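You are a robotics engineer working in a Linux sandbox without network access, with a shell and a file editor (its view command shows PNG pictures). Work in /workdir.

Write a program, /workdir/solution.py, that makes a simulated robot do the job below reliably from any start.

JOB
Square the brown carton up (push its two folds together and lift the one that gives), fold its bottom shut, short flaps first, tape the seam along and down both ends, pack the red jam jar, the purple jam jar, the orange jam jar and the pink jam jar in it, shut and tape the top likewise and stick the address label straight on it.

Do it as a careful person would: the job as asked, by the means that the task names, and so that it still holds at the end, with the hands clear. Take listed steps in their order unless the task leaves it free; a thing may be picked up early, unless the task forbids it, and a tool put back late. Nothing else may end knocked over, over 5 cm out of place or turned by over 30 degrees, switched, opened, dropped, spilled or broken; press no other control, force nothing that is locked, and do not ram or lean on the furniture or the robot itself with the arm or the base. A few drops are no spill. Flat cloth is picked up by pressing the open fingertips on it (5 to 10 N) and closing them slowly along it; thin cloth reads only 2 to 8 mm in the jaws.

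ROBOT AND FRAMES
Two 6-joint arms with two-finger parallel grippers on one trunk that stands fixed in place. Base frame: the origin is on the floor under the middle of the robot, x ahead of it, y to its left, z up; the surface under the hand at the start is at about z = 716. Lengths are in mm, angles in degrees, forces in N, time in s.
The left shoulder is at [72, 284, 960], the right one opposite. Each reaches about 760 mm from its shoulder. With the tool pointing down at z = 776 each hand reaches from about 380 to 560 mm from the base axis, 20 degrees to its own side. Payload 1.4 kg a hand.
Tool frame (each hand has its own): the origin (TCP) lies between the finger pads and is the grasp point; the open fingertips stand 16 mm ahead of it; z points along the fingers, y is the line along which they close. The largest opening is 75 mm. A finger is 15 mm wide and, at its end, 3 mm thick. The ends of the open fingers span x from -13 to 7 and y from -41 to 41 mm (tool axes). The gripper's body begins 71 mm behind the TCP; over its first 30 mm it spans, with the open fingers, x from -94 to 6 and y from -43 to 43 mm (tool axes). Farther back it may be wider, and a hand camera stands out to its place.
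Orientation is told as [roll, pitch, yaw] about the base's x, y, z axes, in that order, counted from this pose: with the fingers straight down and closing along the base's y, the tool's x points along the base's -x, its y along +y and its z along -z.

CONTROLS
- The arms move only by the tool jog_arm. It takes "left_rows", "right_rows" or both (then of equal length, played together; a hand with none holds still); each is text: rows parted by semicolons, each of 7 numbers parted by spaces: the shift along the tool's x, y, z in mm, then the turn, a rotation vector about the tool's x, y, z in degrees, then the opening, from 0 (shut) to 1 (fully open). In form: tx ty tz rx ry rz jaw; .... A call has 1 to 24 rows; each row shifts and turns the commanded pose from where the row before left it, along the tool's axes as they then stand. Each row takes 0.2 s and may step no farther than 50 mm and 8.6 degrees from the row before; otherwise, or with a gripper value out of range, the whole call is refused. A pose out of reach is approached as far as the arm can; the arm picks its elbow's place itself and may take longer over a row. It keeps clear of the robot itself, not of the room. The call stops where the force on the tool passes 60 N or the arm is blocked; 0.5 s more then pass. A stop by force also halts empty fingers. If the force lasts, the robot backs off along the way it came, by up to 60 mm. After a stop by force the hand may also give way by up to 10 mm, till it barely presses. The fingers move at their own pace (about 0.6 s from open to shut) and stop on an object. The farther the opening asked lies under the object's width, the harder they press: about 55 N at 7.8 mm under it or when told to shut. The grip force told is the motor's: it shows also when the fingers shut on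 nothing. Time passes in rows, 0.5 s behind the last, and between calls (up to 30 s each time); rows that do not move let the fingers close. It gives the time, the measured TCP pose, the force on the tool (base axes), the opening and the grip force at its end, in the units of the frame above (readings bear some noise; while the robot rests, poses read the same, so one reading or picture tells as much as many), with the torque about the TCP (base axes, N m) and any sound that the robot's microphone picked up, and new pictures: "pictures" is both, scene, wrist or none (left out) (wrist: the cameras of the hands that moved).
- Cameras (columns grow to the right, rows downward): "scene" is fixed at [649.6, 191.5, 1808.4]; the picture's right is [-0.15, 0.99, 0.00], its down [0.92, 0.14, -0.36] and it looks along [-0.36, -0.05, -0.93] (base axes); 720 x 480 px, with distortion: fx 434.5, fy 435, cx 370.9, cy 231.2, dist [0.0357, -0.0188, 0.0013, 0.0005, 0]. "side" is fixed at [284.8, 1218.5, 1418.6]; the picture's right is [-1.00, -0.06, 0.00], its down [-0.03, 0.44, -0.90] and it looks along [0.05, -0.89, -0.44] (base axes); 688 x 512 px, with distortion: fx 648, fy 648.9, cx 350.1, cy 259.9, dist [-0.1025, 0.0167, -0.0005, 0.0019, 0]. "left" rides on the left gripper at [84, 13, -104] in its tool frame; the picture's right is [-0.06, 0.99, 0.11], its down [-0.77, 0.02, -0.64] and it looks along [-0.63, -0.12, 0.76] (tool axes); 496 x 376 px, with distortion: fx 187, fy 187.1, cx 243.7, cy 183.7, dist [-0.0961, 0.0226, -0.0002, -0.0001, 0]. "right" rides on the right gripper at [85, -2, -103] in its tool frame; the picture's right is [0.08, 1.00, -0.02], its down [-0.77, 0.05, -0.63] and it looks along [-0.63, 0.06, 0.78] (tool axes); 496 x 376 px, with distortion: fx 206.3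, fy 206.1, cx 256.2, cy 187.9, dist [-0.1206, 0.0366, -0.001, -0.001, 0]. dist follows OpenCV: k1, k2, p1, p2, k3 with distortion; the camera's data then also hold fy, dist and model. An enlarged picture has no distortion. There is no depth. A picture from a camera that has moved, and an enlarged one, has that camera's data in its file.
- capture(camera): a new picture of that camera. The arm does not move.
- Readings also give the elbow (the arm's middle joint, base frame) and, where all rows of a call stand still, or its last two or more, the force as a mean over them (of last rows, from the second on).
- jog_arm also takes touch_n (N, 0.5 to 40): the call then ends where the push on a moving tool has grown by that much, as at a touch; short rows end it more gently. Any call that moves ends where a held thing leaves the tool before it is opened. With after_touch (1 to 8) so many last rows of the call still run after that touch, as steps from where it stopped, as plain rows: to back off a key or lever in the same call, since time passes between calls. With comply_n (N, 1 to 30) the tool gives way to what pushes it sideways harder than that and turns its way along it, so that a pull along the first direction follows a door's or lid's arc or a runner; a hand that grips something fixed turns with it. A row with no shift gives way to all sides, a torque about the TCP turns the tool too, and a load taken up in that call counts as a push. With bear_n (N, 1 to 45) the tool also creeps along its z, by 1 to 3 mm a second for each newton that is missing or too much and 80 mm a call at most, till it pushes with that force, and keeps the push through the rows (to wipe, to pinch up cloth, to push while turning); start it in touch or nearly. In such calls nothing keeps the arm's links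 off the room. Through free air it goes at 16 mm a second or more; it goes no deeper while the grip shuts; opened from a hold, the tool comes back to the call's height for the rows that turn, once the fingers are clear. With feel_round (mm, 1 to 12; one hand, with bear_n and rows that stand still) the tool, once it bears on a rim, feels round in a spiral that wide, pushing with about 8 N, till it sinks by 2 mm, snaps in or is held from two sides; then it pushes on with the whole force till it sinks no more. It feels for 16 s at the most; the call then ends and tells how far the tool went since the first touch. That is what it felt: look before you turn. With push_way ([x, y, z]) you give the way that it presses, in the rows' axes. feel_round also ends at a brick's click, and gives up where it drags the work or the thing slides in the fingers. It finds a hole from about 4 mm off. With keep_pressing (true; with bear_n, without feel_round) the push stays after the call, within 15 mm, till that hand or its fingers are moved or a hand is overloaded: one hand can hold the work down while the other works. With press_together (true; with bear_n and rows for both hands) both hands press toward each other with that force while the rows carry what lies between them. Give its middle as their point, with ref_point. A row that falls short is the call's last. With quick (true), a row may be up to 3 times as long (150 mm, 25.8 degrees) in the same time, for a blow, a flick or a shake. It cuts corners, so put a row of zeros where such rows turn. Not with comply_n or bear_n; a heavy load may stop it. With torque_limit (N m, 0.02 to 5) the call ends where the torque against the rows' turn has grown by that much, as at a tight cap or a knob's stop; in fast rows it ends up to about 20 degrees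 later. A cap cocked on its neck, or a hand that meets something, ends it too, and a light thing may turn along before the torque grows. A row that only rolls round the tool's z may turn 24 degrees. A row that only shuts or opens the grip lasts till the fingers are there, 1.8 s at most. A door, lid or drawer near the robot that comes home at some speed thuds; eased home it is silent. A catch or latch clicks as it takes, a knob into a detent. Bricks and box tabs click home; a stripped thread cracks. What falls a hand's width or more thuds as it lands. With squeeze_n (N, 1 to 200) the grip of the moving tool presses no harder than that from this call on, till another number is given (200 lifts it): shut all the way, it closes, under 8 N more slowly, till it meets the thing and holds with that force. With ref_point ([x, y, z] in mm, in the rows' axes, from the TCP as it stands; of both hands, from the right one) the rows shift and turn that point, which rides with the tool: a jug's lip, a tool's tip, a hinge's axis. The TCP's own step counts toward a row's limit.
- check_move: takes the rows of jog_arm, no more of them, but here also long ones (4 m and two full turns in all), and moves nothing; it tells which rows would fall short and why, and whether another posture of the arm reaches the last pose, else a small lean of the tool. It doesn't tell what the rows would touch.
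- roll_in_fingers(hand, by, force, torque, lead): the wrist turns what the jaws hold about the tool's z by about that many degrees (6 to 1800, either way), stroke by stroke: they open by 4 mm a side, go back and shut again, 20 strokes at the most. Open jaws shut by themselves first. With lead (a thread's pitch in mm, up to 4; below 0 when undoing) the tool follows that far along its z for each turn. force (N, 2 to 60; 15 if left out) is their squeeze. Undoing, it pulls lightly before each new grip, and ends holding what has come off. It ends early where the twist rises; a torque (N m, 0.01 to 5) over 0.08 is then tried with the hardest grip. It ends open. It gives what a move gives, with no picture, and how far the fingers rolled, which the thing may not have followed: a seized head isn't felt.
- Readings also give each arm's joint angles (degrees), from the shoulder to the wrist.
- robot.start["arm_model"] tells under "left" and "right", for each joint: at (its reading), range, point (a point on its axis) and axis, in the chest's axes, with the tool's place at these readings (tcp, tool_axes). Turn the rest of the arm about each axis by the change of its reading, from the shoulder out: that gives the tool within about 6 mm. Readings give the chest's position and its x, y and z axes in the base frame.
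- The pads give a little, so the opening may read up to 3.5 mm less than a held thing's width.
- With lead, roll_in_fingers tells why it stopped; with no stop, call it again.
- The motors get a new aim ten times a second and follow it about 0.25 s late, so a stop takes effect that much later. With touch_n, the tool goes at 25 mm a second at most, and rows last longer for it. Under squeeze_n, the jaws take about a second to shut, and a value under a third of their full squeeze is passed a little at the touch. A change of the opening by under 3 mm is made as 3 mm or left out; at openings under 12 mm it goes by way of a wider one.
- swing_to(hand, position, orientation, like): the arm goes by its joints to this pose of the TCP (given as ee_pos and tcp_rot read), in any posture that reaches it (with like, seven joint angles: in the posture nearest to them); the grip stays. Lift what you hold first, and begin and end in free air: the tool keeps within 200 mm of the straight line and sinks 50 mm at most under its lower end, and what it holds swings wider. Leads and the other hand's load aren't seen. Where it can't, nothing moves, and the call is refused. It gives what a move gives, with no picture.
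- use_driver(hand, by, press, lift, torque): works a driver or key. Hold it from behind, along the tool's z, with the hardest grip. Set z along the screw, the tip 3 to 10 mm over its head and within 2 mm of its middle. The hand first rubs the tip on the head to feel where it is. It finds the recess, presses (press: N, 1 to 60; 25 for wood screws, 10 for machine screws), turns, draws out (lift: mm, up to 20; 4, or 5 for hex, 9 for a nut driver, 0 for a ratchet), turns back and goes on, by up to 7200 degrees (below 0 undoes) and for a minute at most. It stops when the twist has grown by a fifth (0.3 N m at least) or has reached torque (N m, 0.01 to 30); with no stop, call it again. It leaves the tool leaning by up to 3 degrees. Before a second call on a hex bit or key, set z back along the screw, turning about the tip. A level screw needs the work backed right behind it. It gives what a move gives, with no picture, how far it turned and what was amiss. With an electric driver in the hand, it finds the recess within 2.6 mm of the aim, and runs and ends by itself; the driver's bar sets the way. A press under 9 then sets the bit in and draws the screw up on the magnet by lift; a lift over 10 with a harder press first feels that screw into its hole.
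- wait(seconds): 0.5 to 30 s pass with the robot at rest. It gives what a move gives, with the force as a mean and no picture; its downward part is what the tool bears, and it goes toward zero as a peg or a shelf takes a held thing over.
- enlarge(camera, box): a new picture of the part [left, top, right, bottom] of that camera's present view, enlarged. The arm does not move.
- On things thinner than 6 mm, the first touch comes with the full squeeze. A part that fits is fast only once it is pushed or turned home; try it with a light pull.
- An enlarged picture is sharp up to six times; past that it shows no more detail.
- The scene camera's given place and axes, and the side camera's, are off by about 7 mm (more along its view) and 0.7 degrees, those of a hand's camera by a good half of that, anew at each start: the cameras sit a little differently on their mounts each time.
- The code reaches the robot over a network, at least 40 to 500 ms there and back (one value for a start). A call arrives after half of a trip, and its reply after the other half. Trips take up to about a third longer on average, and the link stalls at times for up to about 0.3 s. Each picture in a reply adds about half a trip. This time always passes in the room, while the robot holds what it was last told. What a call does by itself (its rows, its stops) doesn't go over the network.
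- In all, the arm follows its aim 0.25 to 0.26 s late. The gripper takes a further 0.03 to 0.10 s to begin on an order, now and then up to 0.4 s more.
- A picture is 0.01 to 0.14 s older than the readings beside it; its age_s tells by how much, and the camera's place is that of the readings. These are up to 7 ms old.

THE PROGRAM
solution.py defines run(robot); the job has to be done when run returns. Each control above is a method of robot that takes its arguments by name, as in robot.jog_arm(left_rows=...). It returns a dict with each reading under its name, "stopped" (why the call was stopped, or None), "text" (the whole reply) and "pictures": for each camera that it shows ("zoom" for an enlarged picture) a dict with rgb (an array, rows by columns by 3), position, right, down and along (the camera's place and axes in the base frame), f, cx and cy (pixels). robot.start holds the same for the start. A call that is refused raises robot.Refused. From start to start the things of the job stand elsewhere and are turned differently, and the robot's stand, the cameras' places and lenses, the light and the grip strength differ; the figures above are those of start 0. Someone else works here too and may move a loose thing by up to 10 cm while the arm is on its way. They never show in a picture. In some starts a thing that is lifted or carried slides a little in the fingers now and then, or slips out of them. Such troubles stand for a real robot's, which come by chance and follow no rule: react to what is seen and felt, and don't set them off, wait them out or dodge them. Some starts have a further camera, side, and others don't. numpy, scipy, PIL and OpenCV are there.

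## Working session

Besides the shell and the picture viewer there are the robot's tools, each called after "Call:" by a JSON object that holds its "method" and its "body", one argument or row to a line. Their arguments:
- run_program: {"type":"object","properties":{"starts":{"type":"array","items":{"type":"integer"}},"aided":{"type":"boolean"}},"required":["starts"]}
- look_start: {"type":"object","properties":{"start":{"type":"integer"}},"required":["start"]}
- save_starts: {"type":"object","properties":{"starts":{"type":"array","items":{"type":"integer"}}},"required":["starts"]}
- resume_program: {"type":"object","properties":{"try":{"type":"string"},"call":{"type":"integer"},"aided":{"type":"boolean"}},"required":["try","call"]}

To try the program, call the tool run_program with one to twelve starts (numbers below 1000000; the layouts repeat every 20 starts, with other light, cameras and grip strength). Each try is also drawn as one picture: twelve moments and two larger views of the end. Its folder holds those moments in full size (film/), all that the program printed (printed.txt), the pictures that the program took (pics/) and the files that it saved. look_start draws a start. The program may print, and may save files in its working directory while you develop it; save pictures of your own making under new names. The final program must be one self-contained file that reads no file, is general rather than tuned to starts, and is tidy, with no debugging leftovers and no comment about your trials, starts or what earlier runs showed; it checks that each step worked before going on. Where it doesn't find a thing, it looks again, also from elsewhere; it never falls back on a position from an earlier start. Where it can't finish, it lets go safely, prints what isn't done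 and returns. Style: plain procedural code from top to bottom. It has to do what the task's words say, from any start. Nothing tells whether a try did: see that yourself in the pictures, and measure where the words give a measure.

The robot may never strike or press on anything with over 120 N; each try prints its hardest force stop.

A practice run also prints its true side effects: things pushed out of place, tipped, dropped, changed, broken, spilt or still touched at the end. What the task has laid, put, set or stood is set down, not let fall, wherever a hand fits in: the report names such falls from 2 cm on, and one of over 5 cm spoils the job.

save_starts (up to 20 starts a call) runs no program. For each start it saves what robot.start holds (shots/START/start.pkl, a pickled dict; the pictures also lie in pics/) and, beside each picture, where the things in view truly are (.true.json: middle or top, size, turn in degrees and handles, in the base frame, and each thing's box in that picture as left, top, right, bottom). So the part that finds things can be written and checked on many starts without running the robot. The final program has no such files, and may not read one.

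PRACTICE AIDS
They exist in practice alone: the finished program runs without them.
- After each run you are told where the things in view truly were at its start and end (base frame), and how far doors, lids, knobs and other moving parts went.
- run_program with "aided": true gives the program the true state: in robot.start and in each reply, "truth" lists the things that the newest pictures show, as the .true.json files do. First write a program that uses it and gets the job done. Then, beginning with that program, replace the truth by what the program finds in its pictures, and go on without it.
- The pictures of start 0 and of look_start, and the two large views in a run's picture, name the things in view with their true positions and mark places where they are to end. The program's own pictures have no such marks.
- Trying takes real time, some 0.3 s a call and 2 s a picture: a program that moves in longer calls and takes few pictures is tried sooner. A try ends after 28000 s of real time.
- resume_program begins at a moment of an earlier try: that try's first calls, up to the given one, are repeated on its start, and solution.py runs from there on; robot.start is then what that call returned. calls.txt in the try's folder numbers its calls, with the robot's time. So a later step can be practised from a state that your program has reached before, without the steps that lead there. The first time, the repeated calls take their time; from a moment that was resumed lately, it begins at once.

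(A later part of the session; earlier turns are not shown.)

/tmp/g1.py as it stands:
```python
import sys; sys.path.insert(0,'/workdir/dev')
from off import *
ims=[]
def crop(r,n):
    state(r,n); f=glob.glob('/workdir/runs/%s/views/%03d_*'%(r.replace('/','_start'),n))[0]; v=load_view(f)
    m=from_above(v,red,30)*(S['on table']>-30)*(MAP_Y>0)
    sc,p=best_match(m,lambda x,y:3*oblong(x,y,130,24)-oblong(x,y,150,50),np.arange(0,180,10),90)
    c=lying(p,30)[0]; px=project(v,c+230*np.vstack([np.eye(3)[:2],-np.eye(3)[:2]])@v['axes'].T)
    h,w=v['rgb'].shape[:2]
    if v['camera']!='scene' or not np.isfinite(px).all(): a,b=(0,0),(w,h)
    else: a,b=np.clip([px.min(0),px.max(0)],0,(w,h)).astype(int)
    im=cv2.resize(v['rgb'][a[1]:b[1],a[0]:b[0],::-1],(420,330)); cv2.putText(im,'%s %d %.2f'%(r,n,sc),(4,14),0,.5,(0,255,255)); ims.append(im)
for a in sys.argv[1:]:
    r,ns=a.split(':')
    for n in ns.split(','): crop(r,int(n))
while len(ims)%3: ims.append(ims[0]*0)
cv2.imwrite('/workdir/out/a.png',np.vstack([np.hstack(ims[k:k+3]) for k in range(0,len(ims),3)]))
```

```bash
cd /workdir && ls runs/110_start125/views | tail -15; ls runs/091_start60/views | tail -12; python3 /tmp/g1.py 110/125:252,253; cat dev/devlib2.py | sed -n 1,110p
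```

```text
436_scene.pkl
437_left.pkl
439_scene.pkl
440_left.pkl
446_scene.pkl
447_scene.pkl
451_scene.pkl
453_scene.pkl
455_scene.pkl
457_left.pkl
458_scene.pkl
460_left.pkl
461_scene.pkl
463_left.pkl
464_scene.pkl
425_right.pkl
429_scene.pkl
430_left.pkl
434_scene.pkl
437_scene.pkl
441_scene.pkl
442_left.pkl
443_scene.pkl
446_scene.pkl
449_scene.pkl
451_left.pkl
453_left.pkl

import pickle, os, json, time, zlib
from PIL import Image
DEV = {"n": 0, "t0": time.time(), "draw": False, "keep": True, "k": 0, "truth": []}
np.set_printoptions(precision=1, suppress=True, linewidth=200)


def log(*a):
    with open("log.txt", "a") as fh:
        print("[%d]" % DEV["n"], *a, file=fh)


class Counting:
    def __init__(self, robot):
        self._r = robot
        self.start = robot.start
        self.Refused = robot.Refused

    def __getattr__(self, name):
        f = getattr(self._r, name)

        def g(**k):
            if name == "jog_arm" and "sent" in S: save_state()
            r = f(**k)
            DEV["n"] += 1
            if "truth" in r:
                DEV["truth"] = r["truth"]
            for line in r["text"].split("\n"):
                if name in ("jog_arm", "wait") and not line.startswith(("left_", "right_", "clock", "chest", "left joints", "right joints", "stops so")):
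                    log("   >>", line[:200])
            return r
        return g


def save_state():
    os.makedirs("state", exist_ok=True)
    s = dict(S)
    s["reading"] = {k: v for k, v in S["reading"].items() if k not in ("pictures", "truth")}
    if "scene" in s:
        s["scene"] = {k: v for k, v in s["scene"].items() if k != "hues"}
        s["scene"]["rgb"] = s["scene"]["rgb"][:, :, :0]
    pickle.dump(s, open("state/%d.pkl" % DEV["n"], "wb"))


def after_call(reply):
    with open("moves.pkl", "ab") as fh:
        pickle.dump((DEV["n"], reply["clock"], {h: (S["sent"][h], motor_angles(h), S["aim"][h], DEV["tracks"].get(h)) for h in HANDS}, DEV["truth"]), fh)
    save_state()


def begin(robot, resume=None):
    robot = Counting(robot)
    if resume:
        n = max(k for k in (int(f[:-4]) for f in os.listdir("/workdir/runs/%s/state" % resume[0])) if k <= resume[1])
        S.update(pickle.load(open("/workdir/runs/%s/state/%d.pkl" % (resume[0], n), "rb")))
        DEV["n"] = resume[1]; S["unsure"] = S["unsure"] if isinstance(S.get("unsure"), dict) else dict.fromkeys(HANDS, 99); S.setdefault("taken", {}); S.setdefault("failures", 0)
    DEV["truth"] = robot.start.get("truth", [])
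    return robot


def keep_view(view):
    view["n"], view["truth"] = DEV["n"], DEV["truth"]
    if DEV["keep"]:
        os.makedirs("views", exist_ok=True)
        v = dict(view, rgb=cv2.imencode(".jpg", view["rgb"], [cv2.IMWRITE_JPEG_QUALITY, 97, cv2.IMWRITE_JPEG_SAMPLING_FACTOR, cv2.IMWRITE_JPEG_SAMPLING_FACTOR_444])[1], truth=DEV["truth"])
        pickle.dump(v, open("views/%03d_%s.pkl" % (DEV["n"], view["camera"]), "wb"))


def load_view(path):
    v = pickle.load(open(path, "rb"))
    v["rgb"] = cv2.imdecode(v["rgb"], 1)
    return develop(v)


def draw_fit(views, slabs, marks):
    if not DEV["draw"]:
        return
    os.makedirs("my", exist_ok=True)
    for view, (which, local, normal, pixels) in zip(views, marks):
        im = view["rgb"].copy()
        for m, A, h in zip(*slabs):
            ring = np.vstack([np.linspace(a, b, 8) for a, b in (((1, 1, 0), (1, -1, 0)), ((1, -1, 0), (-1, -1, 0)), ((-1, -1, 0), (-1, 1, 0)), ((-1, 1, 0), (1, 1, 0)))])
            uv = project(view, m + (ring * h) @ A.T)
            if np.isfinite(uv).all():
                cv2.polylines(im, [(uv * 8).astype(np.int32)], False, (255, 255, 255), 1, cv2.LINE_AA, 3)
        for p, e in zip(pixels, misfit(view, slabs, (which, local, normal, pixels))):
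            if np.isfinite(p).all():
                cv2.circle(im, tuple(int(round(x)) for x in p), 2, (0, 255, 0) if abs(e) < 2.5 else (255, 0, 255), -1)
        Image.fromarray(im).save("my/%03d_%s.jpg" % (view["n"], view["camera"]), quality=85)


def check_tracks(tracks):
    DEV["tracks"] = {h: t[:, :6].astype(np.float32) for h, t in tracks.items()}
    B = {h: balls(h, tracks[h][:, 6:12], tracks[h][-1, 12]) if h in tracks else balls(h, S["aim"][h][:6], S["aim"][h][6]) for h in HANDS}
    for h, t in tracks.items():
        if DEV.get("lean" + h, 0) > DEV.get("tell lean", 7): log("   ~lean", h[0], DEV["lean" + h])
        DEV["lean" + h] = 0
        m = margin(t[1:, :6])
        if m.min() <= 0:
            log("   !! LIMIT", h, m.argmin(), "/", len(t), t[1 + m.argmin(), 6:12])
        g = box_gap(B[h], *beam(h))
        if g.min() < 1:
            log("   !! BEAM", h, g.argmin(), "/", len(t), round(g.min()))
    g = balls_gap(B["left"], B["right"])
    if g.min() < -8:
        a, b = (B[h][g.argmin()] if h in tracks else B[h] for h in HANDS)
        D = norm(a[:, None, :3] - b[None, :, :3]) - a[:, None, 3] - b[None, :, 3]
        log("   !! HANDS", callers(), fm(np.unravel_index(D.argmin(), D.shape)), g.argmin(), "/", len(g), round(g.min()))
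    g = arms_gap([(h, tracks[h][:, 6:12], tracks[h][-1, 12]) if h in tracks else (h, S["aim"][h][:6], S["aim"][h][6]) for h in HANDS])
    if g.min() < 10:
```

View /workdir/out/a.png

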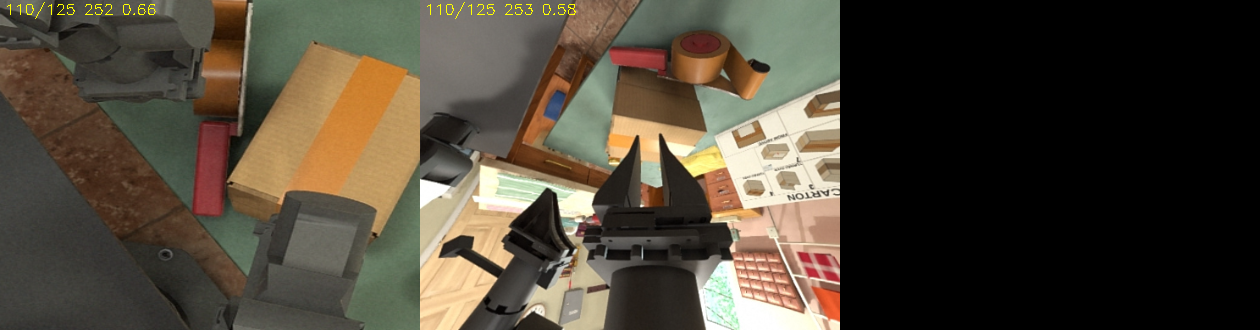

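```bash
cd /workdir && sed -n 110,193p dev/devlib2.py; grep -v "lag\|>>" runs/110_start125/log.txt | sed -n '/^\[23[0-9]\]/,$p' | cut -c1-170 | head -70; cat dev/v.py
```

```text
    if g.min() < 10:
        log("   !! ARMS", g.argmin(), "/", len(g), round(g.min()))


def callers():
    import traceback
    return [f.name[:8] + ":%d" % f.lineno for f in traceback.extract_stack() if f.name not in ("callers", "check_tracks", "in_rows", "play", "move", "work", "home_in", "follow", "swing", "reach")][-1]


def truth(name):
    for t in DEV["truth"]:
        if t["name"] == name:
            return t


def fm(v, d=0):
    return "(" + ",".join("%.*f" % (d, x + 0.0) for x in v) + ")"


PARTS = ['brown carton'] + ['brown carton %s wall' % w for w in ('right', 'back', 'left')] + ['brown carton %s %s flap' % (w, e) for e in ('bottom', 'top') for w in ('front', 'right', 'back', 'left')]


def true_carton(T=None, guess=None):
    """Carton numbers from the truth (missing flaps keep the guess)."""
    T = {t["name"]: t for t in (DEV["truth"] if T is None else T)}
    x = np.array(S["carton"] if guess is None else guess, float)
    for i, n in enumerate(PARTS):
        if n in T and "now" in T[n]:
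            if i > 3: x[3 + i] = T[n]["now"]
            else: x[SKEW] = 180 - T[n]["now"] if i == 2 else T[n]["now"]
    k = [i for i, n in enumerate(PARTS) if n in T]
    if len(k) < 4: return x * np.nan
    x[:6] = least_squares(lambda y: (carton_slabs(np.r_[y, x[6:]])[0][k] - [T[PARTS[i]]["centre"] for i in k]).ravel().tolist() + [y[5] * .05], x[:6]).x
    return x


def best_true(numbers):
    """The truth, told in the same labels as the given numbers."""
    T = {}
    for t in DEV.get("truths", []): T.update({k["name"]: k for k in t})
    k = [i for i, n in enumerate(PARTS) if n in T]
    if len(k) < 4: return None
    P = np.array([T[PARTS[i]]["centre"] for i in k], float)
    ang = np.array([T[n].get("now", 0.0) if n in T else np.nan for n in PARTS], float)
    sk = np.nanmean([ang[1], 180 - ang[2], ang[3]]) if np.isfinite(ang[1:4]).any() else numbers[SKEW]
    best = None
    for walls, swap, skew in (((0, 1, 2, 3), 0, sk), ((2, 3, 0, 1), 0, sk), ((0, 3, 2, 1), 1, 180 - sk), ((2, 1, 0, 3), 1, 180 - sk)):
        src = list(walls) + [4 + 4 * swap + w for w in walls] + [8 - 4 * swap + w for w in walls]
        x = np.r_[numbers[:6], skew, np.nan_to_num(ang[src[4:]])]
        mine = [src.index(i) for i in k]
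        r = least_squares(lambda y: np.r_[(carton_slabs(np.r_[y, x[6:]])[0][mine] - P).ravel(), (y[5] - numbers[5]) * (30 if abs(numbers[4]) > 60 else .05)], x[:6])
        c = norm(carton_slabs(x)[0][mine] - P).mean() + 3 * np.sqrt(r.cost / len(k))
        if best is None or c < best[0]: best = c, np.r_[r.x, skew, ang[src[4:]]]
    return best[1]


def brief(x):
    return fm(x[:3]) + " y%.0f t%.0f r%.0f sk%.0f " % tuple(x[3:7]) + fm(x[7:11]) + fm(x[11:])


def tell_carton(views, numbers, doubt, cover, shares):
    DEV["truths"] = [v["truth"] for v in views]
    t = best_true(numbers)
    with open("fits.pkl", "ab") as fh:
        pickle.dump(([(v["n"], v["camera"]) for v in views], S["carton"].copy(), doubt, numbers, t), fh)
    log("see", len(views), brief(numbers), fm(shares, 2), "sd%.1f" % np.sqrt(cover[0, 0] + cover[1, 1]), "" if t is None else "ERR " + brief(numbers - t))


def hands():
    return " ".join("%s%s F%s g%.0f" % (h[0].upper(), fm(fingertip(h) - UP * S["table"]), fm(felt(h)), opening(h)) for h in HANDS)


def peek(robot, tag, cams=("scene",)):
    if not DEV.get("peek", True) or "truth" not in robot.start:
        return log("@", tag, hands())
    DEV["truths"] = [look(robot, c, *((carton_slabs(S["carton"])[0].mean(axis=0), 300) if c == "scene" else ()))["truth"] for c in cams]
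    t = best_true(S["carton"])
    log("@", tag, "" if t is None else brief(t), hands())


def leaned(hand, n):
    DEV["lean" + hand] = max(DEV.get("lean" + hand, 0), n)


[230] @ press roller (-116,1,8) F (4,-1,-0) R (18,9,50) g21.8 ['rip']
[232] @ half roller (-47,1,62) F (1,0,-6) R (18,9,51) g21.8 ['rip', 'rip']
[238] @ wall roller (115,0,38) F (-4,-0,1) R (2,-50,54) g21.8 ['rip']
[241] @ cut roller (110,6,5) F (-5,-1,1) R (2,-50,54) g21.8 ['rip', 'snap']
[244] TROUBLE stopped in row 10 (left hand): the held thing left the tool; the commanded pose is now the measured one shut_and_tape:2386 tape_seam:1981 lay_gun:1908 reach
[250]    renew l inf (-0.5,-0.8,0.3) (-0.3,0.4,-0.0)
[251]    renew r 20 (-3.1,3.6,-33.9) (0.1,0.1,0.0)
[254] see 3 (374,82,849) y32 t90 r0 sk91 (0,0,0,0)(89,90,90,90) (0.66,0.58,0.66,0.54) sd0.6 
[257] see 3 (374,82,849) y32 t90 r0 sk91 (0,0,0,0)(88,90,90,90) (0.66,0.51,0.64,0.62,0.66,0.46,0.46,0.50,0.47,0.46,0.58,0.47,0.58,0.60,0.58,0.58,0.47,0.60,0.57,0.58,0.66,
[260] see 3 (374,82,849) y32 t90 r0 sk91 (0,0,0,0)(88,90,90,90) (0.66,0.61,0.62,0.64,0.66,0.53,0.51,0.55,0.51,0.53,0.63,0.58,0.60,0.61,0.63,0.65,0.61,0.63,0.63,0.65,0.66,
[263] see 3 (374,82,849) y32 t90 r0 sk91 (0,0,0,0)(87,90,90,90) (0.65,0.59,0.63,0.64,0.65,0.47,0.47,0.48,0.45,0.47,0.57,0.47,0.61,0.60,0.58,0.58,0.47,0.59,0.60,0.58,0.65,
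[267] see 3 (375,81,849) y32 t90 r0 sk91 (0,0,0,0)(87,90,90,90) (0.64,0.65) sd0.7 
[271] see 3 (375,82,849) y32 t90 r0 sk90 (0,0,0,0)(87,90,90,90) (0.77,0.77) sd0.8 
[273] flat (9,4,1)
[275] see 2 (372,86,849) y32 t90 r0 sk90 (0,0,0,0)(87,90,90,90) (0.63,0.63) sd1.1 
[281] see 1 (370,88,849) y32 t90 r0 sk90 (0,0,0,0)(90,90,90,90) (0.65,0.64) sd1.6 
[283] seam 5 3
[284] @ held L(365,95,245) F(-0,0,0) g0 R(429,39,175) F(0,3,-17) g0
[285] see 1 (370,88,849) y32 t90 r0 sk90 (0,0,0,0)(90,90,90,90) (0.63,0.63) sd1.4 
[298] TROUBLE the tape gun was not found shut_and_tape:2386 tape_seam:1972 take_gun:1894 approach:1210 see_gun:1864 search:1059
[299]    ~lean l 14
[304]    renew l 17 (0.7,-0.4,-0.2) (-0.0,0.0,-0.0)
[307] see 3 (373,87,849) y32 t90 r0 sk91 (0,0,0,0)(90,90,90,90) (0.66,0.52,0.67,0.51) sd0.7 
[310] see 3 (373,87,849) y32 t90 r0 sk91 (0,0,0,0)(90,90,90,90) (0.64,0.51,0.63,0.60,0.64,0.51,0.41,0.51,0.46,0.51,0.59,0.47,0.59,0.56,0.59,0.61,0.48,0.60,0.56,0.61,0.67,
[313] see 3 (373,87,849) y32 t90 r0 sk91 (0,0,0,0)(90,90,90,90) (0.65,0.66,0.65,0.63,0.65,0.56,0.54,0.57,0.54,0.56,0.61,0.62,0.61,0.58,0.61,0.63,0.64,0.65,0.59,0.63,0.65,
[316] see 3 (373,87,849) y32 t90 r0 sk91 (0,0,0,0)(90,90,91,90) (0.67,0.51,0.63,0.61,0.67,0.46,0.42,0.46,0.42,0.46,0.59,0.48,0.59,0.56,0.59,0.60,0.47,0.60,0.57,0.60,0.67,
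[320] see 3 (373,86,849) y32 t90 r0 sk92 (0,0,0,0)(90,90,91,90) (0.67,0.67) sd0.7 
[322]    renew r 16 (0.6,-1.4,0.6) (-0.0,-0.0,0.1)
[325] see 3 (373,85,849) y32 t90 r0 sk90 (0,0,0,0)(90,90,91,90) (0.75,0.75) sd0.8 
[327] flat (8,3,1)
[329] see 2 (370,89,849) y32 t90 r0 sk90 (0,0,0,0)(90,90,90,90) (0.61,0.61) sd1.2 
[335] see 1 (369,90,849) y32 t90 r0 sk90 (0,0,0,0)(90,90,90,90) (0.57,0.58) sd1.6 
[337] seam 4 3
[338] @ held L(365,96,245) F(-0,1,1) g0 R(426,42,174) F(-0,2,-16) g0
[339] see 1 (369,90,849) y32 t90 r0 sk90 (0,0,0,0)(90,90,90,90) (0.62,0.62) sd1.4 
[352] TROUBLE the tape gun was not found shut_and_tape:2386 tape_seam:1972 take_gun:1894 approach:1210 see_gun:1864 search:1059
[353]    ~lean l 13
[358]    renew l 17 (-1.3,-0.1,-1.2) (-0.0,0.0,0.1)
[361] see 3 (368,90,849) y32 t90 r0 sk91 (0,0,0,0)(90,90,90,90) (0.61,0.45,0.61,0.45) sd0.6 
[364] see 3 (368,90,849) y32 t90 r0 sk91 (0,0,0,0)(90,90,90,90) (0.60,0.51,0.58,0.54,0.60,0.45,0.38,0.47,0.42,0.45,0.53,0.51,0.53,0.49,0.53,0.54,0.51,0.54,0.50,0.54,0.61,
[367] see 3 (368,90,849) y32 t90 r0 sk91 (0,0,0,0)(90,90,90,90) (0.61,0.59,0.61,0.59,0.61,0.51,0.50,0.51,0.49,0.51,0.57,0.56,0.57,0.56,0.57,0.58,0.57,0.58,0.56,0.58,0.61,
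[370] see 3 (368,90,849) y32 t90 r0 sk91 (0,0,0,0)(90,90,90,90) (0.61,0.51,0.58,0.54,0.61,0.46,0.45,0.47,0.42,0.46,0.54,0.51,0.54,0.49,0.53,0.54,0.48,0.55,0.50,0.54,0.61,
[374] see 3 (369,90,849) y32 t90 r0 sk91 (0,0,0,0)(90,90,91,90) (0.61,0.61) sd0.6 
[378] see 3 (369,89,849) y32 t90 r0 sk90 (0,0,0,0)(90,90,91,90) (0.67,0.67) sd0.9 
[380] flat (8,6,1)
[382] see 2 (367,91,849) y33 t90 r0 sk90 (0,0,0,0)(90,90,90,90) (0.56,0.56) sd1.2 
[388] see 1 (366,93,849) y33 t90 r0 sk90 (0,0,0,0)(90,90,90,90) (0.52,0.52) sd1.6 
[389] see 1 (366,93,849) y33 t90 r0 sk90 (0,0,0,0)(90,90,90,90) (0.53,0.52) sd1.6 
[391] seam 4 3
[392] @ held L(361,98,246) F(-0,1,1) g0 R(422,45,175) F(0,3,-17) g0
[393] see 1 (366,93,849) y32 t90 r0 sk90 (0,0,0,0)(90,90,90,90) (0.59,0.59) sd1.4 
[406] TROUBLE the tape gun was not found shut_and_tape:2386 tape_seam:1972 take_gun:1894 approach:1210 see_gun:1864 search:1059
[407]    ~lean l 13
[412]    renew l 17 (0.5,-0.4,-0.0) (-0.1,-0.0,-0.0)
[413]    renew r 26 (1.0,-0.9,-0.1) (0.0,0.0,0.0)
[416] see 3 (369,91,849) y33 t90 r0 sk92 (0,0,0,0)(90,90,90,90) (0.61,0.45,0.61,0.45) sd0.6 
[419] see 3 (369,91,849) y33 t90 r0 sk92 (0,0,0,0)(90,90,90,90) (0.60,0.48,0.57,0.54,0.60,0.46,0.45,0.53,0.43,0.46,0.52,0.44,0.53,0.49,0.52,0.53,0.44,0.53,0.49,0.53,0.60,
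[422] see 3 (368,91,849) y33 t90 r0 sk92 (0,0,0,0)(90,90,90,90) (0.60,0.60,0.61,0.58,0.60,0.50,0.52,0.51,0.49,0.50,0.58,0.58,0.58,0.55,0.58,0.57,0.57,0.58,0.55,0.57,0.60,
[425] see 3 (369,91,849) y33 t90 r0 sk92 (0,0,0,0)(90,90,91,90) (0.60,0.48,0.57,0.54,0.60,0.46,0.46,0.47,0.39,0.46,0.52,0.43,0.53,0.49,0.52,0.53,0.44,0.53,0.49,0.53,0.60,
[429] see 3 (369,91,849) y33 t90 r0 sk91 (0,0,0,0)(90,90,91,90) (0.60,0.60) sd0.6 
[433] see 3 (368,91,849) y32 t90 r0 sk90 (0,0,0,0)(90,90,91,90) (0.66,0.66) sd0.8 
[435] flat (8,5,1)
[437] see 2 (366,95,849) y33 t90 r0 sk90 (0,0,0,0)(90,90,90,90) (0.54,0.54) sd1.2 
[440] see 2 (366,95,849) y33 t90 r0 sk91 (0,0,0,0)(89,90,90,90) (0.56,0.56) sd0.7 
[446] see 1 (364,96,849) y33 t90 r0 sk90 (0,0,0,0)(90,90,90,90) (0.48,0.48) sd1.6 
[447] see 1 (364,96,849) y33 t90 r0 sk90 (0,0,0,0)(90,90,90,90) (0.49,0.48) sd1.6 
[449] seam 5 4
[450] @ held L(359,100,245) F(-1,2,2) g0 R(427,51,174) F(-0,2,-15) g0
[451] see 1 (365,96,849) y32 t90 r0 sk90 (0,0,0,0)(90,90,90,90) (0.58,0.58) sd1.4 
[464] TROUBLE the tape gun was not found shut_and_tape:2386 tape_seam:1972 take_gun:1894 approach:1210 see_gun:1864 search:1059
# usage: v.py cols width run:call[,call...] ...   (montage of kept views -> out/a.png)
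import sys,glob,pickle,cv2
from PIL import Image,ImageDraw
cols,w=int(sys.argv[1]),int(sys.argv[2]); ims=[]
for a in sys.argv[3:]:
    r,cs=a.split(':'); r=r.replace('/','_start')
    for c in cs.split(','):
        for f in glob.glob('/workdir/runs/%s/views/%03d_*'%(r,int(c))):
            i=Image.fromarray(cv2.imdecode(pickle.load(open(f,'rb'))['rgb'],1)); i=i.resize((w,int(i.height*w/i.width)),Image.LANCZOS)
            ImageDraw.Draw(i).text((3,3),r+' '+c,fill=(255,255,0)); ims.append(i)
rows=[ims[k:k+cols] for k in range(0,len(ims),cols)]; hs=[max(i.height for i in r) for r in rows]
M=Image.new('RGB',(w*cols,sum(hs)))
for j,r in enumerate(rows):
    for k,i in enumerate(r): M.paste(i,(k*w,sum(hs[:j])))
M.save('/workdir/out/a.png')
```

```bash
cd /workdir && python3 - <<'E'
import json,glob
for s in (0,5,7):
    for f in sorted(glob.glob(f'shots/{s}/pics/*scene*.true.json')):
        d=json.load(open(f))
        for t in (d if isinstance(d,list) else d.get('things',d)):
            if 'gun' in str(t.get('name','')): print(s,t)
E
ls runs/110_start125/views | awk -F_ '$1>250' | tr '\n' ' '; ls runs/091_start60/views | awk -F_ '$1>335' | tr '\n' ' '
```

```text
5 {'name': 'red tape gun', 'centre': [461.0, 365.0, 753.0], 'size': [307.0, 125.0, 58.0], 'yaw': 1.0, 'tilt': 0, 'foot_top_z': [724.0, 782.0], 'handles': [[368.0, 346.0, 753.0]], 'box': [358, 180, 456, 244]}
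7 {'name': 'red tape gun', 'centre': [456.0, 195.0, 752.0], 'size': [307.0, 125.0, 58.0], 'yaw': -5.0, 'tilt': 0, 'foot_top_z': [723.0, 781.0], 'handles': [[361.0, 186.0, 752.0]], 'box': [211, 141, 287, 274]}
252_scene.pkl 253_left.pkl 254_right.pkl 255_scene.pkl 256_left.pkl 257_right.pkl 258_scene.pkl 259_left.pkl 260_right.pkl 261_scene.pkl 262_left.pkl 263_right.pkl 265_scene.pkl 266_left.pkl 267_right.pkl 269_scene.pkl 270_left.pkl 271_right.pkl 274_scene.pkl 275_left.pkl 281_scene.pkl 285_scene.pkl 287_scene.pkl 289_scene.pkl 291_left.pkl 292_scene.pkl 294_left.pkl 295_scene.pkl 297_left.pkl 298_scene.pkl 305_scene.pkl 306_left.pkl 307_right.pkl 308_scene.pkl 309_left.pkl 310_right.pkl 311_scene.pkl 312_left.pkl 313_right.pkl 314_scene.pkl 315_left.pkl 316_right.pkl 318_scene.pkl 319_left.pkl 320_right.pkl 323_scene.pkl 324_left.pkl 325_right.pkl 328_scene.pkl 329_left.pkl 335_scene.pkl 339_scene.pkl 341_scene.pkl 343_scene.pkl 345_left.pkl 346_scene.pkl 348_left.pkl 349_scene.pkl 351_left.pkl 352_scene.pkl 359_scene.pkl 360_left.pkl 361_right.pkl 362_scene.pkl 363_left.pkl 364_right.pkl 365_scene.pkl 366_left.pkl 367_right.pkl 368_scene.pkl 369_left.pkl 370_right.pkl 372_scene.pkl 373_left.pkl 374_right.pkl 376_scene.pkl 377_left.pkl 378_right.pkl 381_scene.pkl 382_left.pkl 388_scene.pkl 389_scene.pkl 393_scene.pkl 395_scene.pkl 397_scene.pkl 399_left.pkl 400_scene.pkl 402_left.pkl 403_scene.pkl 405_left.pkl 406_scene.pkl 414_scene.pkl 415_left.pkl 416_right.pkl 417_scene.pkl 418_left.pkl 419_right.pkl 420_scene.pkl 421_left.pkl 422_right.pkl 423_scene.pkl 424_left.pkl 425_right.pkl 427_scene.pkl 428_left.pkl 429_right.pkl 431_scene.pkl 432_left.pkl 433_right.pkl 436_scene.pkl 437_left.pkl 439_scene.pkl 440_left.pkl 446_scene.pkl 447_scene.pkl 451_scene.pkl 453_scene.pkl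 455_scene.pkl 457_left.pkl 458_scene.pkl 460_left.pkl 461_scene.pkl 463_left.pkl 464_scene.pkl 337_left.pkl 347_scene.pkl 348_left.pkl 349_right.pkl 350_scene.pkl 351_left.pkl 352_right.pkl 353_scene.pkl 354_left.pkl 355_right.pkl 356_scene.pkl 357_left.pkl 358_right.pkl 359_scene.pkl 360_left.pkl 361_right.pkl 363_scene.pkl 364_left.pkl 365_right.pkl 367_scene.pkl 368_left.pkl 369_right.pkl 372_scene.pkl 373_left.pkl 377_scene.pkl 380_scene.pkl 384_scene.pkl 385_left.pkl 386_scene.pkl 389_scene.pkl 392_scene.pkl 394_left.pkl 396_left.pkl 403_scene.pkl 404_left.pkl 405_right.pkl 406_scene.pkl 407_left.pkl 408_right.pkl 409_scene.pkl 410_left.pkl 411_right.pkl 412_scene.pkl 413_left.pkl 414_right.pkl 415_scene.pkl 416_left.pkl 417_right.pkl 419_scene.pkl 420_left.pkl 421_right.pkl 423_scene.pkl 424_left.pkl 425_right.pkl 429_scene.pkl 430_left.pkl 434_scene.pkl 437_scene.pkl 441_scene.pkl 442_left.pkl 443_scene.pkl 446_scene.pkl 449_scene.pkl 451_left.pkl 453_left.pkl 
```

```bash
cd /workdir && python3 dev/v.py 3 520 110/125:289,291,294 091/60:389,392,394
```

```text
(no output)
```

View /workdir/out/a.png

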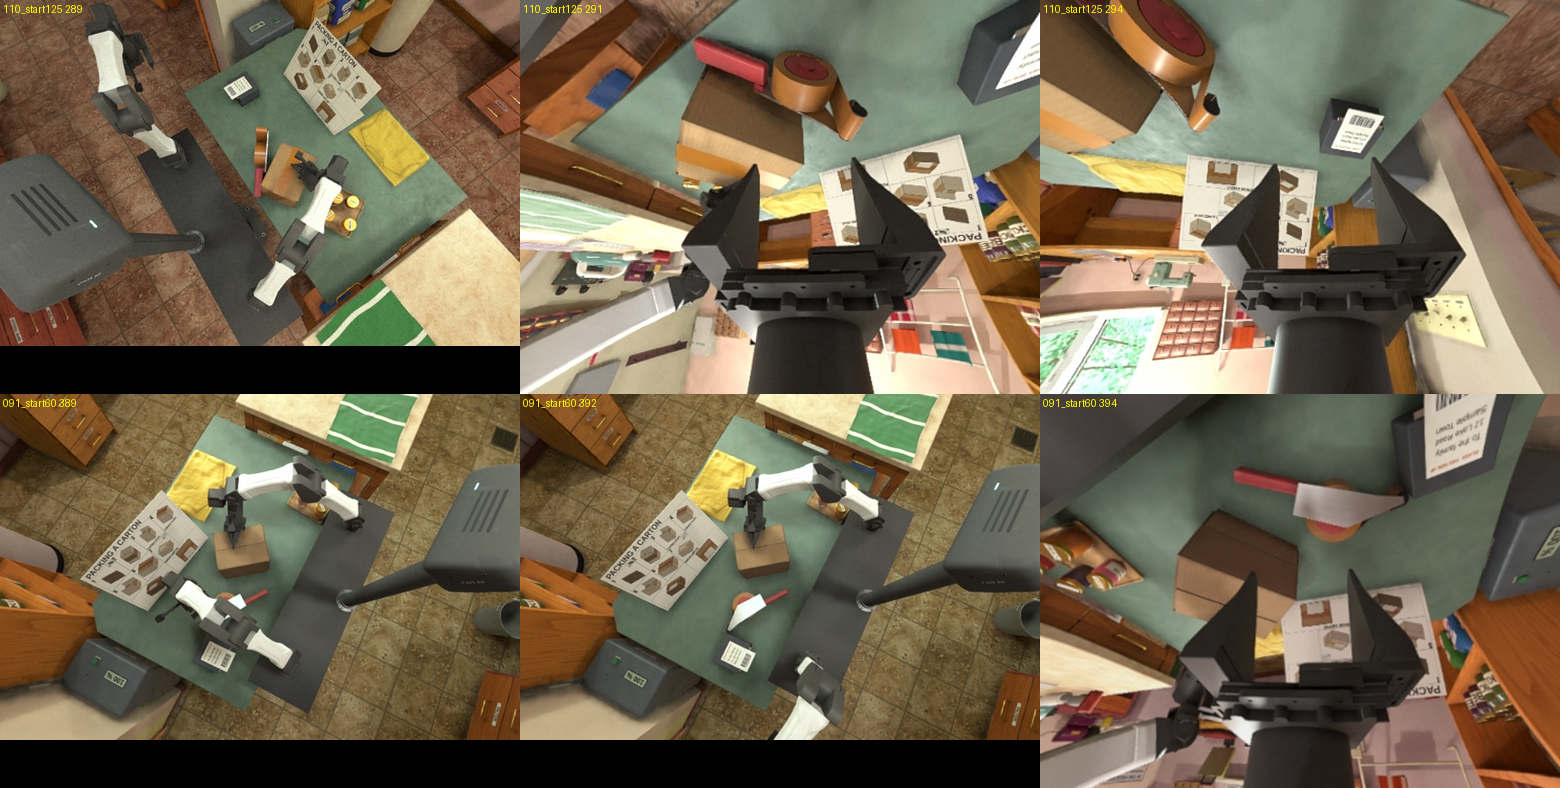

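```bash
cd /workdir && cat dev/ed.py && sed -n 76,202p src/a_arm.py | grep -n "def lean" -A12; grep -n "def note_carton" -A12 src/*.py; grep -n "def is_shut" -A22 src/*.py;  grep -n "def see_flaps" -A25 src/*.py; grep -n "def carried" -A22 src/a_arm.py; grep -n "easiest(\|gun_boxes(\|close_views(\|GUN_HEIGHT" src/*.py | cut -c1-140
```

```text
import glob
def F(k): return glob.glob('/workdir/src/%s_*.py'%k)[0] if len(k)==1 else '/workdir/'+k
def rep(k,a,b,n=1):
    s=open(F(k)).read(); assert s.count(a)>=1 and (n==0 or s.count(a)==n),(k,a,s.count(a)); open(F(k),'w').write(s.replace(a,b))
def fn(k,name,text):
    "replace (or delete) a top-level function"
    import re
    s=open(F(k)).read(); m=re.search(r'^def %s\(.*?(?=^\S|\Z)'%name,s,re.S|re.M); assert m,name
    tail=s[m.end():]; body=text.strip('\n')
    open(F(k),'w').write((s[:m.start()]+(body+'\n\n\n' if body else '')+tail).rstrip('\n')+'\n')
2:def lean(way, angle, x):
3-    """Tool axes with the fingers turned by an angle from straight down toward a level way."""
4-    return axes(unit(way) * sin(angle) - UP * cos(angle), x)
5-
6-
7-def box_gap(spheres, middle, A, half):
8-    """The least distance from balls (x, y, z, radius) to a box."""
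9-    d = np.abs((spheres[..., :3] - middle) @ A) - half
10-    return (norm(np.maximum(d, 0)) + np.minimum(d.max(axis=-1), 0) - spheres[..., 3]).min(axis=-1)
11-
12-
13-def balls_gap(one, other):
14-    one, other = one[..., :, None, :], other[..., None, :, :]
src/f_square.py:5:def note_carton(numbers):
src/f_square.py-6-    S["carton"], S["things"]["carton"] = numbers, list(zip(*carton_slabs(numbers)))
src/f_square.py-7-
src/f_square.py-8-
src/f_square.py-9-def relocated(view, numbers):
src/f_square.py-10-    """The carton's numbers after a search for its shape all round the place where it was."""
src/f_square.py-11-    seen, found = from_above(view, card), []
src/f_square.py-12-    for turned in range(-40, 41, 8):
src/f_square.py-13-        trial = numbers + turned * np.eye(15)[YAW]
src/f_square.py-14-        inside = distance_inside(covered(view, carton_slabs(trial), 0))
src/f_square.py-15-        weights = np.where(inside > 0, np.where(inside < 20, 1, 0.4), -1.0 * (inside > -20)).astype(np.float32)
src/f_square.py-16-        _, score, _, (j, i) = cv2.minMaxLoc(cv2.matchTemplate(np.pad(seen, 45), weights, cv2.TM_CCORR))
src/f_square.py-17-        trial[:2] += vec(i - 45, j - 45) * CELL * (view["eye"][2] - numbers[2]) / (view["eye"][2] - S["table"])
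src/g_fold.py:244:def is_shut(robot):
src/g_fold.py-245-    """Whether the flaps, all folded by now, stay down without the hands."""
src/g_fold.py-246-    watch_carton(robot)
src/g_fold.py-247-    see_standing(robot, others=[with_flap([LEFT, RIGHT], sprung(90))])
src/g_fold.py-248-    return flap(ALL).min() > 75
src/g_fold.py-249-
src/g_fold.py-250-
src/g_fold.py-251-def fold(robot, frame, anchor, folder, which, goal, force):
src/g_fold.py-252-    """Folds a flap to an angle while the other hand holds the carton, pushing harder or softer as the flap lags or leads."""
src/g_fold.py-253-    def pair(angle):
src/g_fold.py-254-        pusher = folder(angle, np.interp(angle, (rest, yielding), (0, force)))
src/g_fold.py-255-        return opposed(anchor, pushing(pusher, pusher[4] * UP), max(pusher[4] @ inward, 0))
src/g_fold.py-256-
src/g_fold.py-257-    upright, shut, rest, yielding = folder(0, 0)[1], folder(90, 0)[1], flap(which), max(flap(which), 0) / 0.7 + ELASTIC
src/g_fold.py-258-    inward, hinge = unit((shut - upright) * (1, 1, 0)), vec(*upright[:2], shut[2])
src/g_fold.py-259-    angles = [rest] + [angle for angle in (24, 42, 60) if yielding < angle < goal - 15] + [goal]
src/g_fold.py-260-    for first, last in zip(angles, angles[1:]):
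src/g_fold.py-261-        way = sweep(first, last, 4)
src/g_fold.py-262-        note_flap(which, last)
src/g_fold.py-263-        for _ in range(4):
src/g_fold.py-264-            work(robot, frame, *map(pair, way))
src/g_fold.py-265-            finger = upright - lag_of(frame, folder(0, 0)) + lag_of(frame, anchor) * (1, 1, 0) - hinge
src/g_fold.py-266-            lag = wrap(last - atan(finger @ inward, finger[2]))
src/g_fold.py:236:def see_flaps(robot):
src/g_fold.py-237-    """Finds where each flap has come to rest after the hands have let go."""
src/g_fold.py-238-    watch_carton(robot)
src/g_fold.py-239-    see_standing(robot, others=[with_flap(ALL, sprung(flap(ALL)))])
src/g_fold.py-240-    for pair in ([LEFT, RIGHT], [FAR, NEAR], [LEFT, RIGHT]):
src/g_fold.py-241-        see_standing(robot, others=[with_flap(pair, angles) for angles in grid(*[(angle, 0, 25, 52, 88) for angle in flap(pair)])[1:]])
src/g_fold.py-242-
src/g_fold.py-243-
src/g_fold.py-244-def is_shut(robot):
src/g_fold.py-245-    """Whether the flaps, all folded by now, stay down without the hands."""
src/g_fold.py-246-    watch_carton(robot)
src/g_fold.py-247-    see_standing(robot, others=[with_flap([LEFT, RIGHT], sprung(90))])
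src/g_fold.py-248-    return flap(ALL).min() > 75
src/g_fold.py-249-
src/g_fold.py-250-
src/g_fold.py-251-def fold(robot, frame, anchor, folder, which, goal, force):
src/g_fold.py-252-    """Folds a flap to an angle while the other hand holds the carton, pushing harder or softer as the flap lags or leads."""
src/g_fold.py-253-    def pair(angle):
src/g_fold.py-254-        pusher = folder(angle, np.interp(angle, (rest, yielding), (0, force)))
src/g_fold.py-255-        return opposed(anchor, pushing(pusher, pusher[4] * UP), max(pusher[4] @ inward, 0))
src/g_fold.py-256-
src/g_fold.py-257-    upright, shut, rest, yielding = folder(0, 0)[1], folder(90, 0)[1], flap(which), max(flap(which), 0) / 0.7 + ELASTIC
src/g_fold.py-258-    inward, hinge = unit((shut - upright) * (1, 1, 0)), vec(*upright[:2], shut[2])
src/g_fold.py-259-    angles = [rest] + [angle for angle in (24, 42, 60) if yielding < angle < goal - 15] + [goal]
src/g_fold.py-260-    for first, last in zip(angles, angles[1:]):
src/g_fold.py-261-        way = sweep(first, last, 4)
153:def carried(origin, A, local):
154-    """Balls (x, y, z, radius) given in a frame, told in the room's axes."""
155-    middles = origin[..., None, :] + local[:, :3] @ np.swapaxes(A, -1, -2)
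156-    return np.concatenate([middles, np.broadcast_to(local[:, 3:], middles.shape[:-1] + (1,))], axis=-1)
157-
158-
159-def balls(hand, q, jaw=0.0):
160-    """Balls that cover a hand, its arm, and what it holds."""
161-    elbow, forearm, wrist, tool = links(hand, q)
162-    spread = vec(0, 37 * jaw, 0, 0)
163-    parts = [carried(*tool, np.vstack([HAND_BALLS[:4] + spread, HAND_BALLS[:4] - spread, HAND_BALLS[4:]])),
164-             carried(*wrist, WRIST_BALLS), carried(*forearm, FOREARM_BALLS)]
165-    parts += [carried(elbow + t * (BASE[hand] - elbow), np.eye(3), vec(0, 0, 0, 44)[None]) for t in (0.2, 0.4, 0.6, 0.8)]
166-    return np.concatenate(parts + [carried(*tool, S["load"][hand][0])], axis=-2)
167-
168-
169-def jacobian(hand, q, at):
170-    """Metres for a radian that a point of the tool moves with each joint."""
171-    p, R = forward(hand, q[..., None, :] + 0.01 * np.eye(7, 6))
172-    point = p + R @ at
173-    return (point[..., :6, :] - point[..., 6:, :]) / 1000 / math.radians(0.01)
174-
175-
src/c_vision.py:278:GUN_HEIGHT, HUB, HANDLE, ROLLER = 25.0, vec(37, 11, 0), vec(-91, -17, 0), vec(142, -48, 0)
src/c_vision.py:306:def gun_boxes(place):
src/c_vision.py:307:    middle, A = lying(place, GUN_HEIGHT)
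src/c_vision.py:319:        place, cover, share = fit([near], red, lambda x: gun_red(*lying(x, GUN_HEIGHT)), place, vec(10, 10, 5), (10, 5, 
src/d_survey.py:163:    S["things"] = {"gun": gun_boxes(S["gun"]), "feeder": feeder_boxes(S["label"]), "tray": S["things"]["tray"], "jars": 
src/e_plan.py:142:def easiest(options, stages_of, enough=25):
src/f_square.py:110:        out, y = easiest(grid((18, 11, 5), (25, 0, 50, -25, 75, -50, 95)),
src/g_fold.py:96:    grasps = [(hand, end, easiest(SLANTS, lambda slant: [moved(at, flap_pinch(hand, end, slant, 0.8, skew)) for at in (fram
src/h_tape.py:19:    S["things"]["gun"] = gun_boxes(S["gun"])
src/h_tape.py:20:    return lying(S["gun"], GUN_HEIGHT)
src/h_tape.py:26:        middle, A = lying(S["gun"], GUN_HEIGHT)
src/h_tape.py:41:    return next((out for out in range(0, 100, 5) if ease(moved(lying(place + out * X, GUN_HEIGHT), gun_grasp(False, 1.0)), 
src/h_tape.py:48:    frame = approach(robot, lying(S["gun"], GUN_HEIGHT), shifted(around, 75 * UP), see_gun)
src/h_tape.py:61:    frame = lying(place, GUN_HEIGHT)
src/h_tape.py:68:    S["gun"], S["things"]["gun"] = place, gun_boxes(place)
src/h_tape.py:185:    bulk = np.vstack([GUN_BALLS + (0, 0, GUN_HEIGHT, 0), [(*point, 0) for point in (HUB, ROLLER, vec(-10, -15, 0))]])
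src/h_tape.py:186:    stages = [shifted(gun_grasp(for_taping, 0.8), height * UP) for for_taping in (False, True) for height in (GUN_HEIGHT, 
src/h_tape.py:192:    S["things"].update(work=[], gun=gun_boxes(S["gun"]))
src/i_pack.py:10:def close_views(robot, points, steepness, count):
src/i_pack.py:34:        views += close_views(robot, np.array(lids)[:, :3] - 20 * UP, (0.5, 0.7), count)
src/i_pack.py:121:    option = easiest(grid((42, 35, 28, 21, 5, -15), (1, -1), (3, -12, 16)), lambda option: [moved(frame, shifted(grasp(*op
src/i_pack.py:155:        place = find_fallen_jar([look(robot, "scene", middle, 380), *close_views(robot, middle + grid((-130, 0, 130), (-13
```

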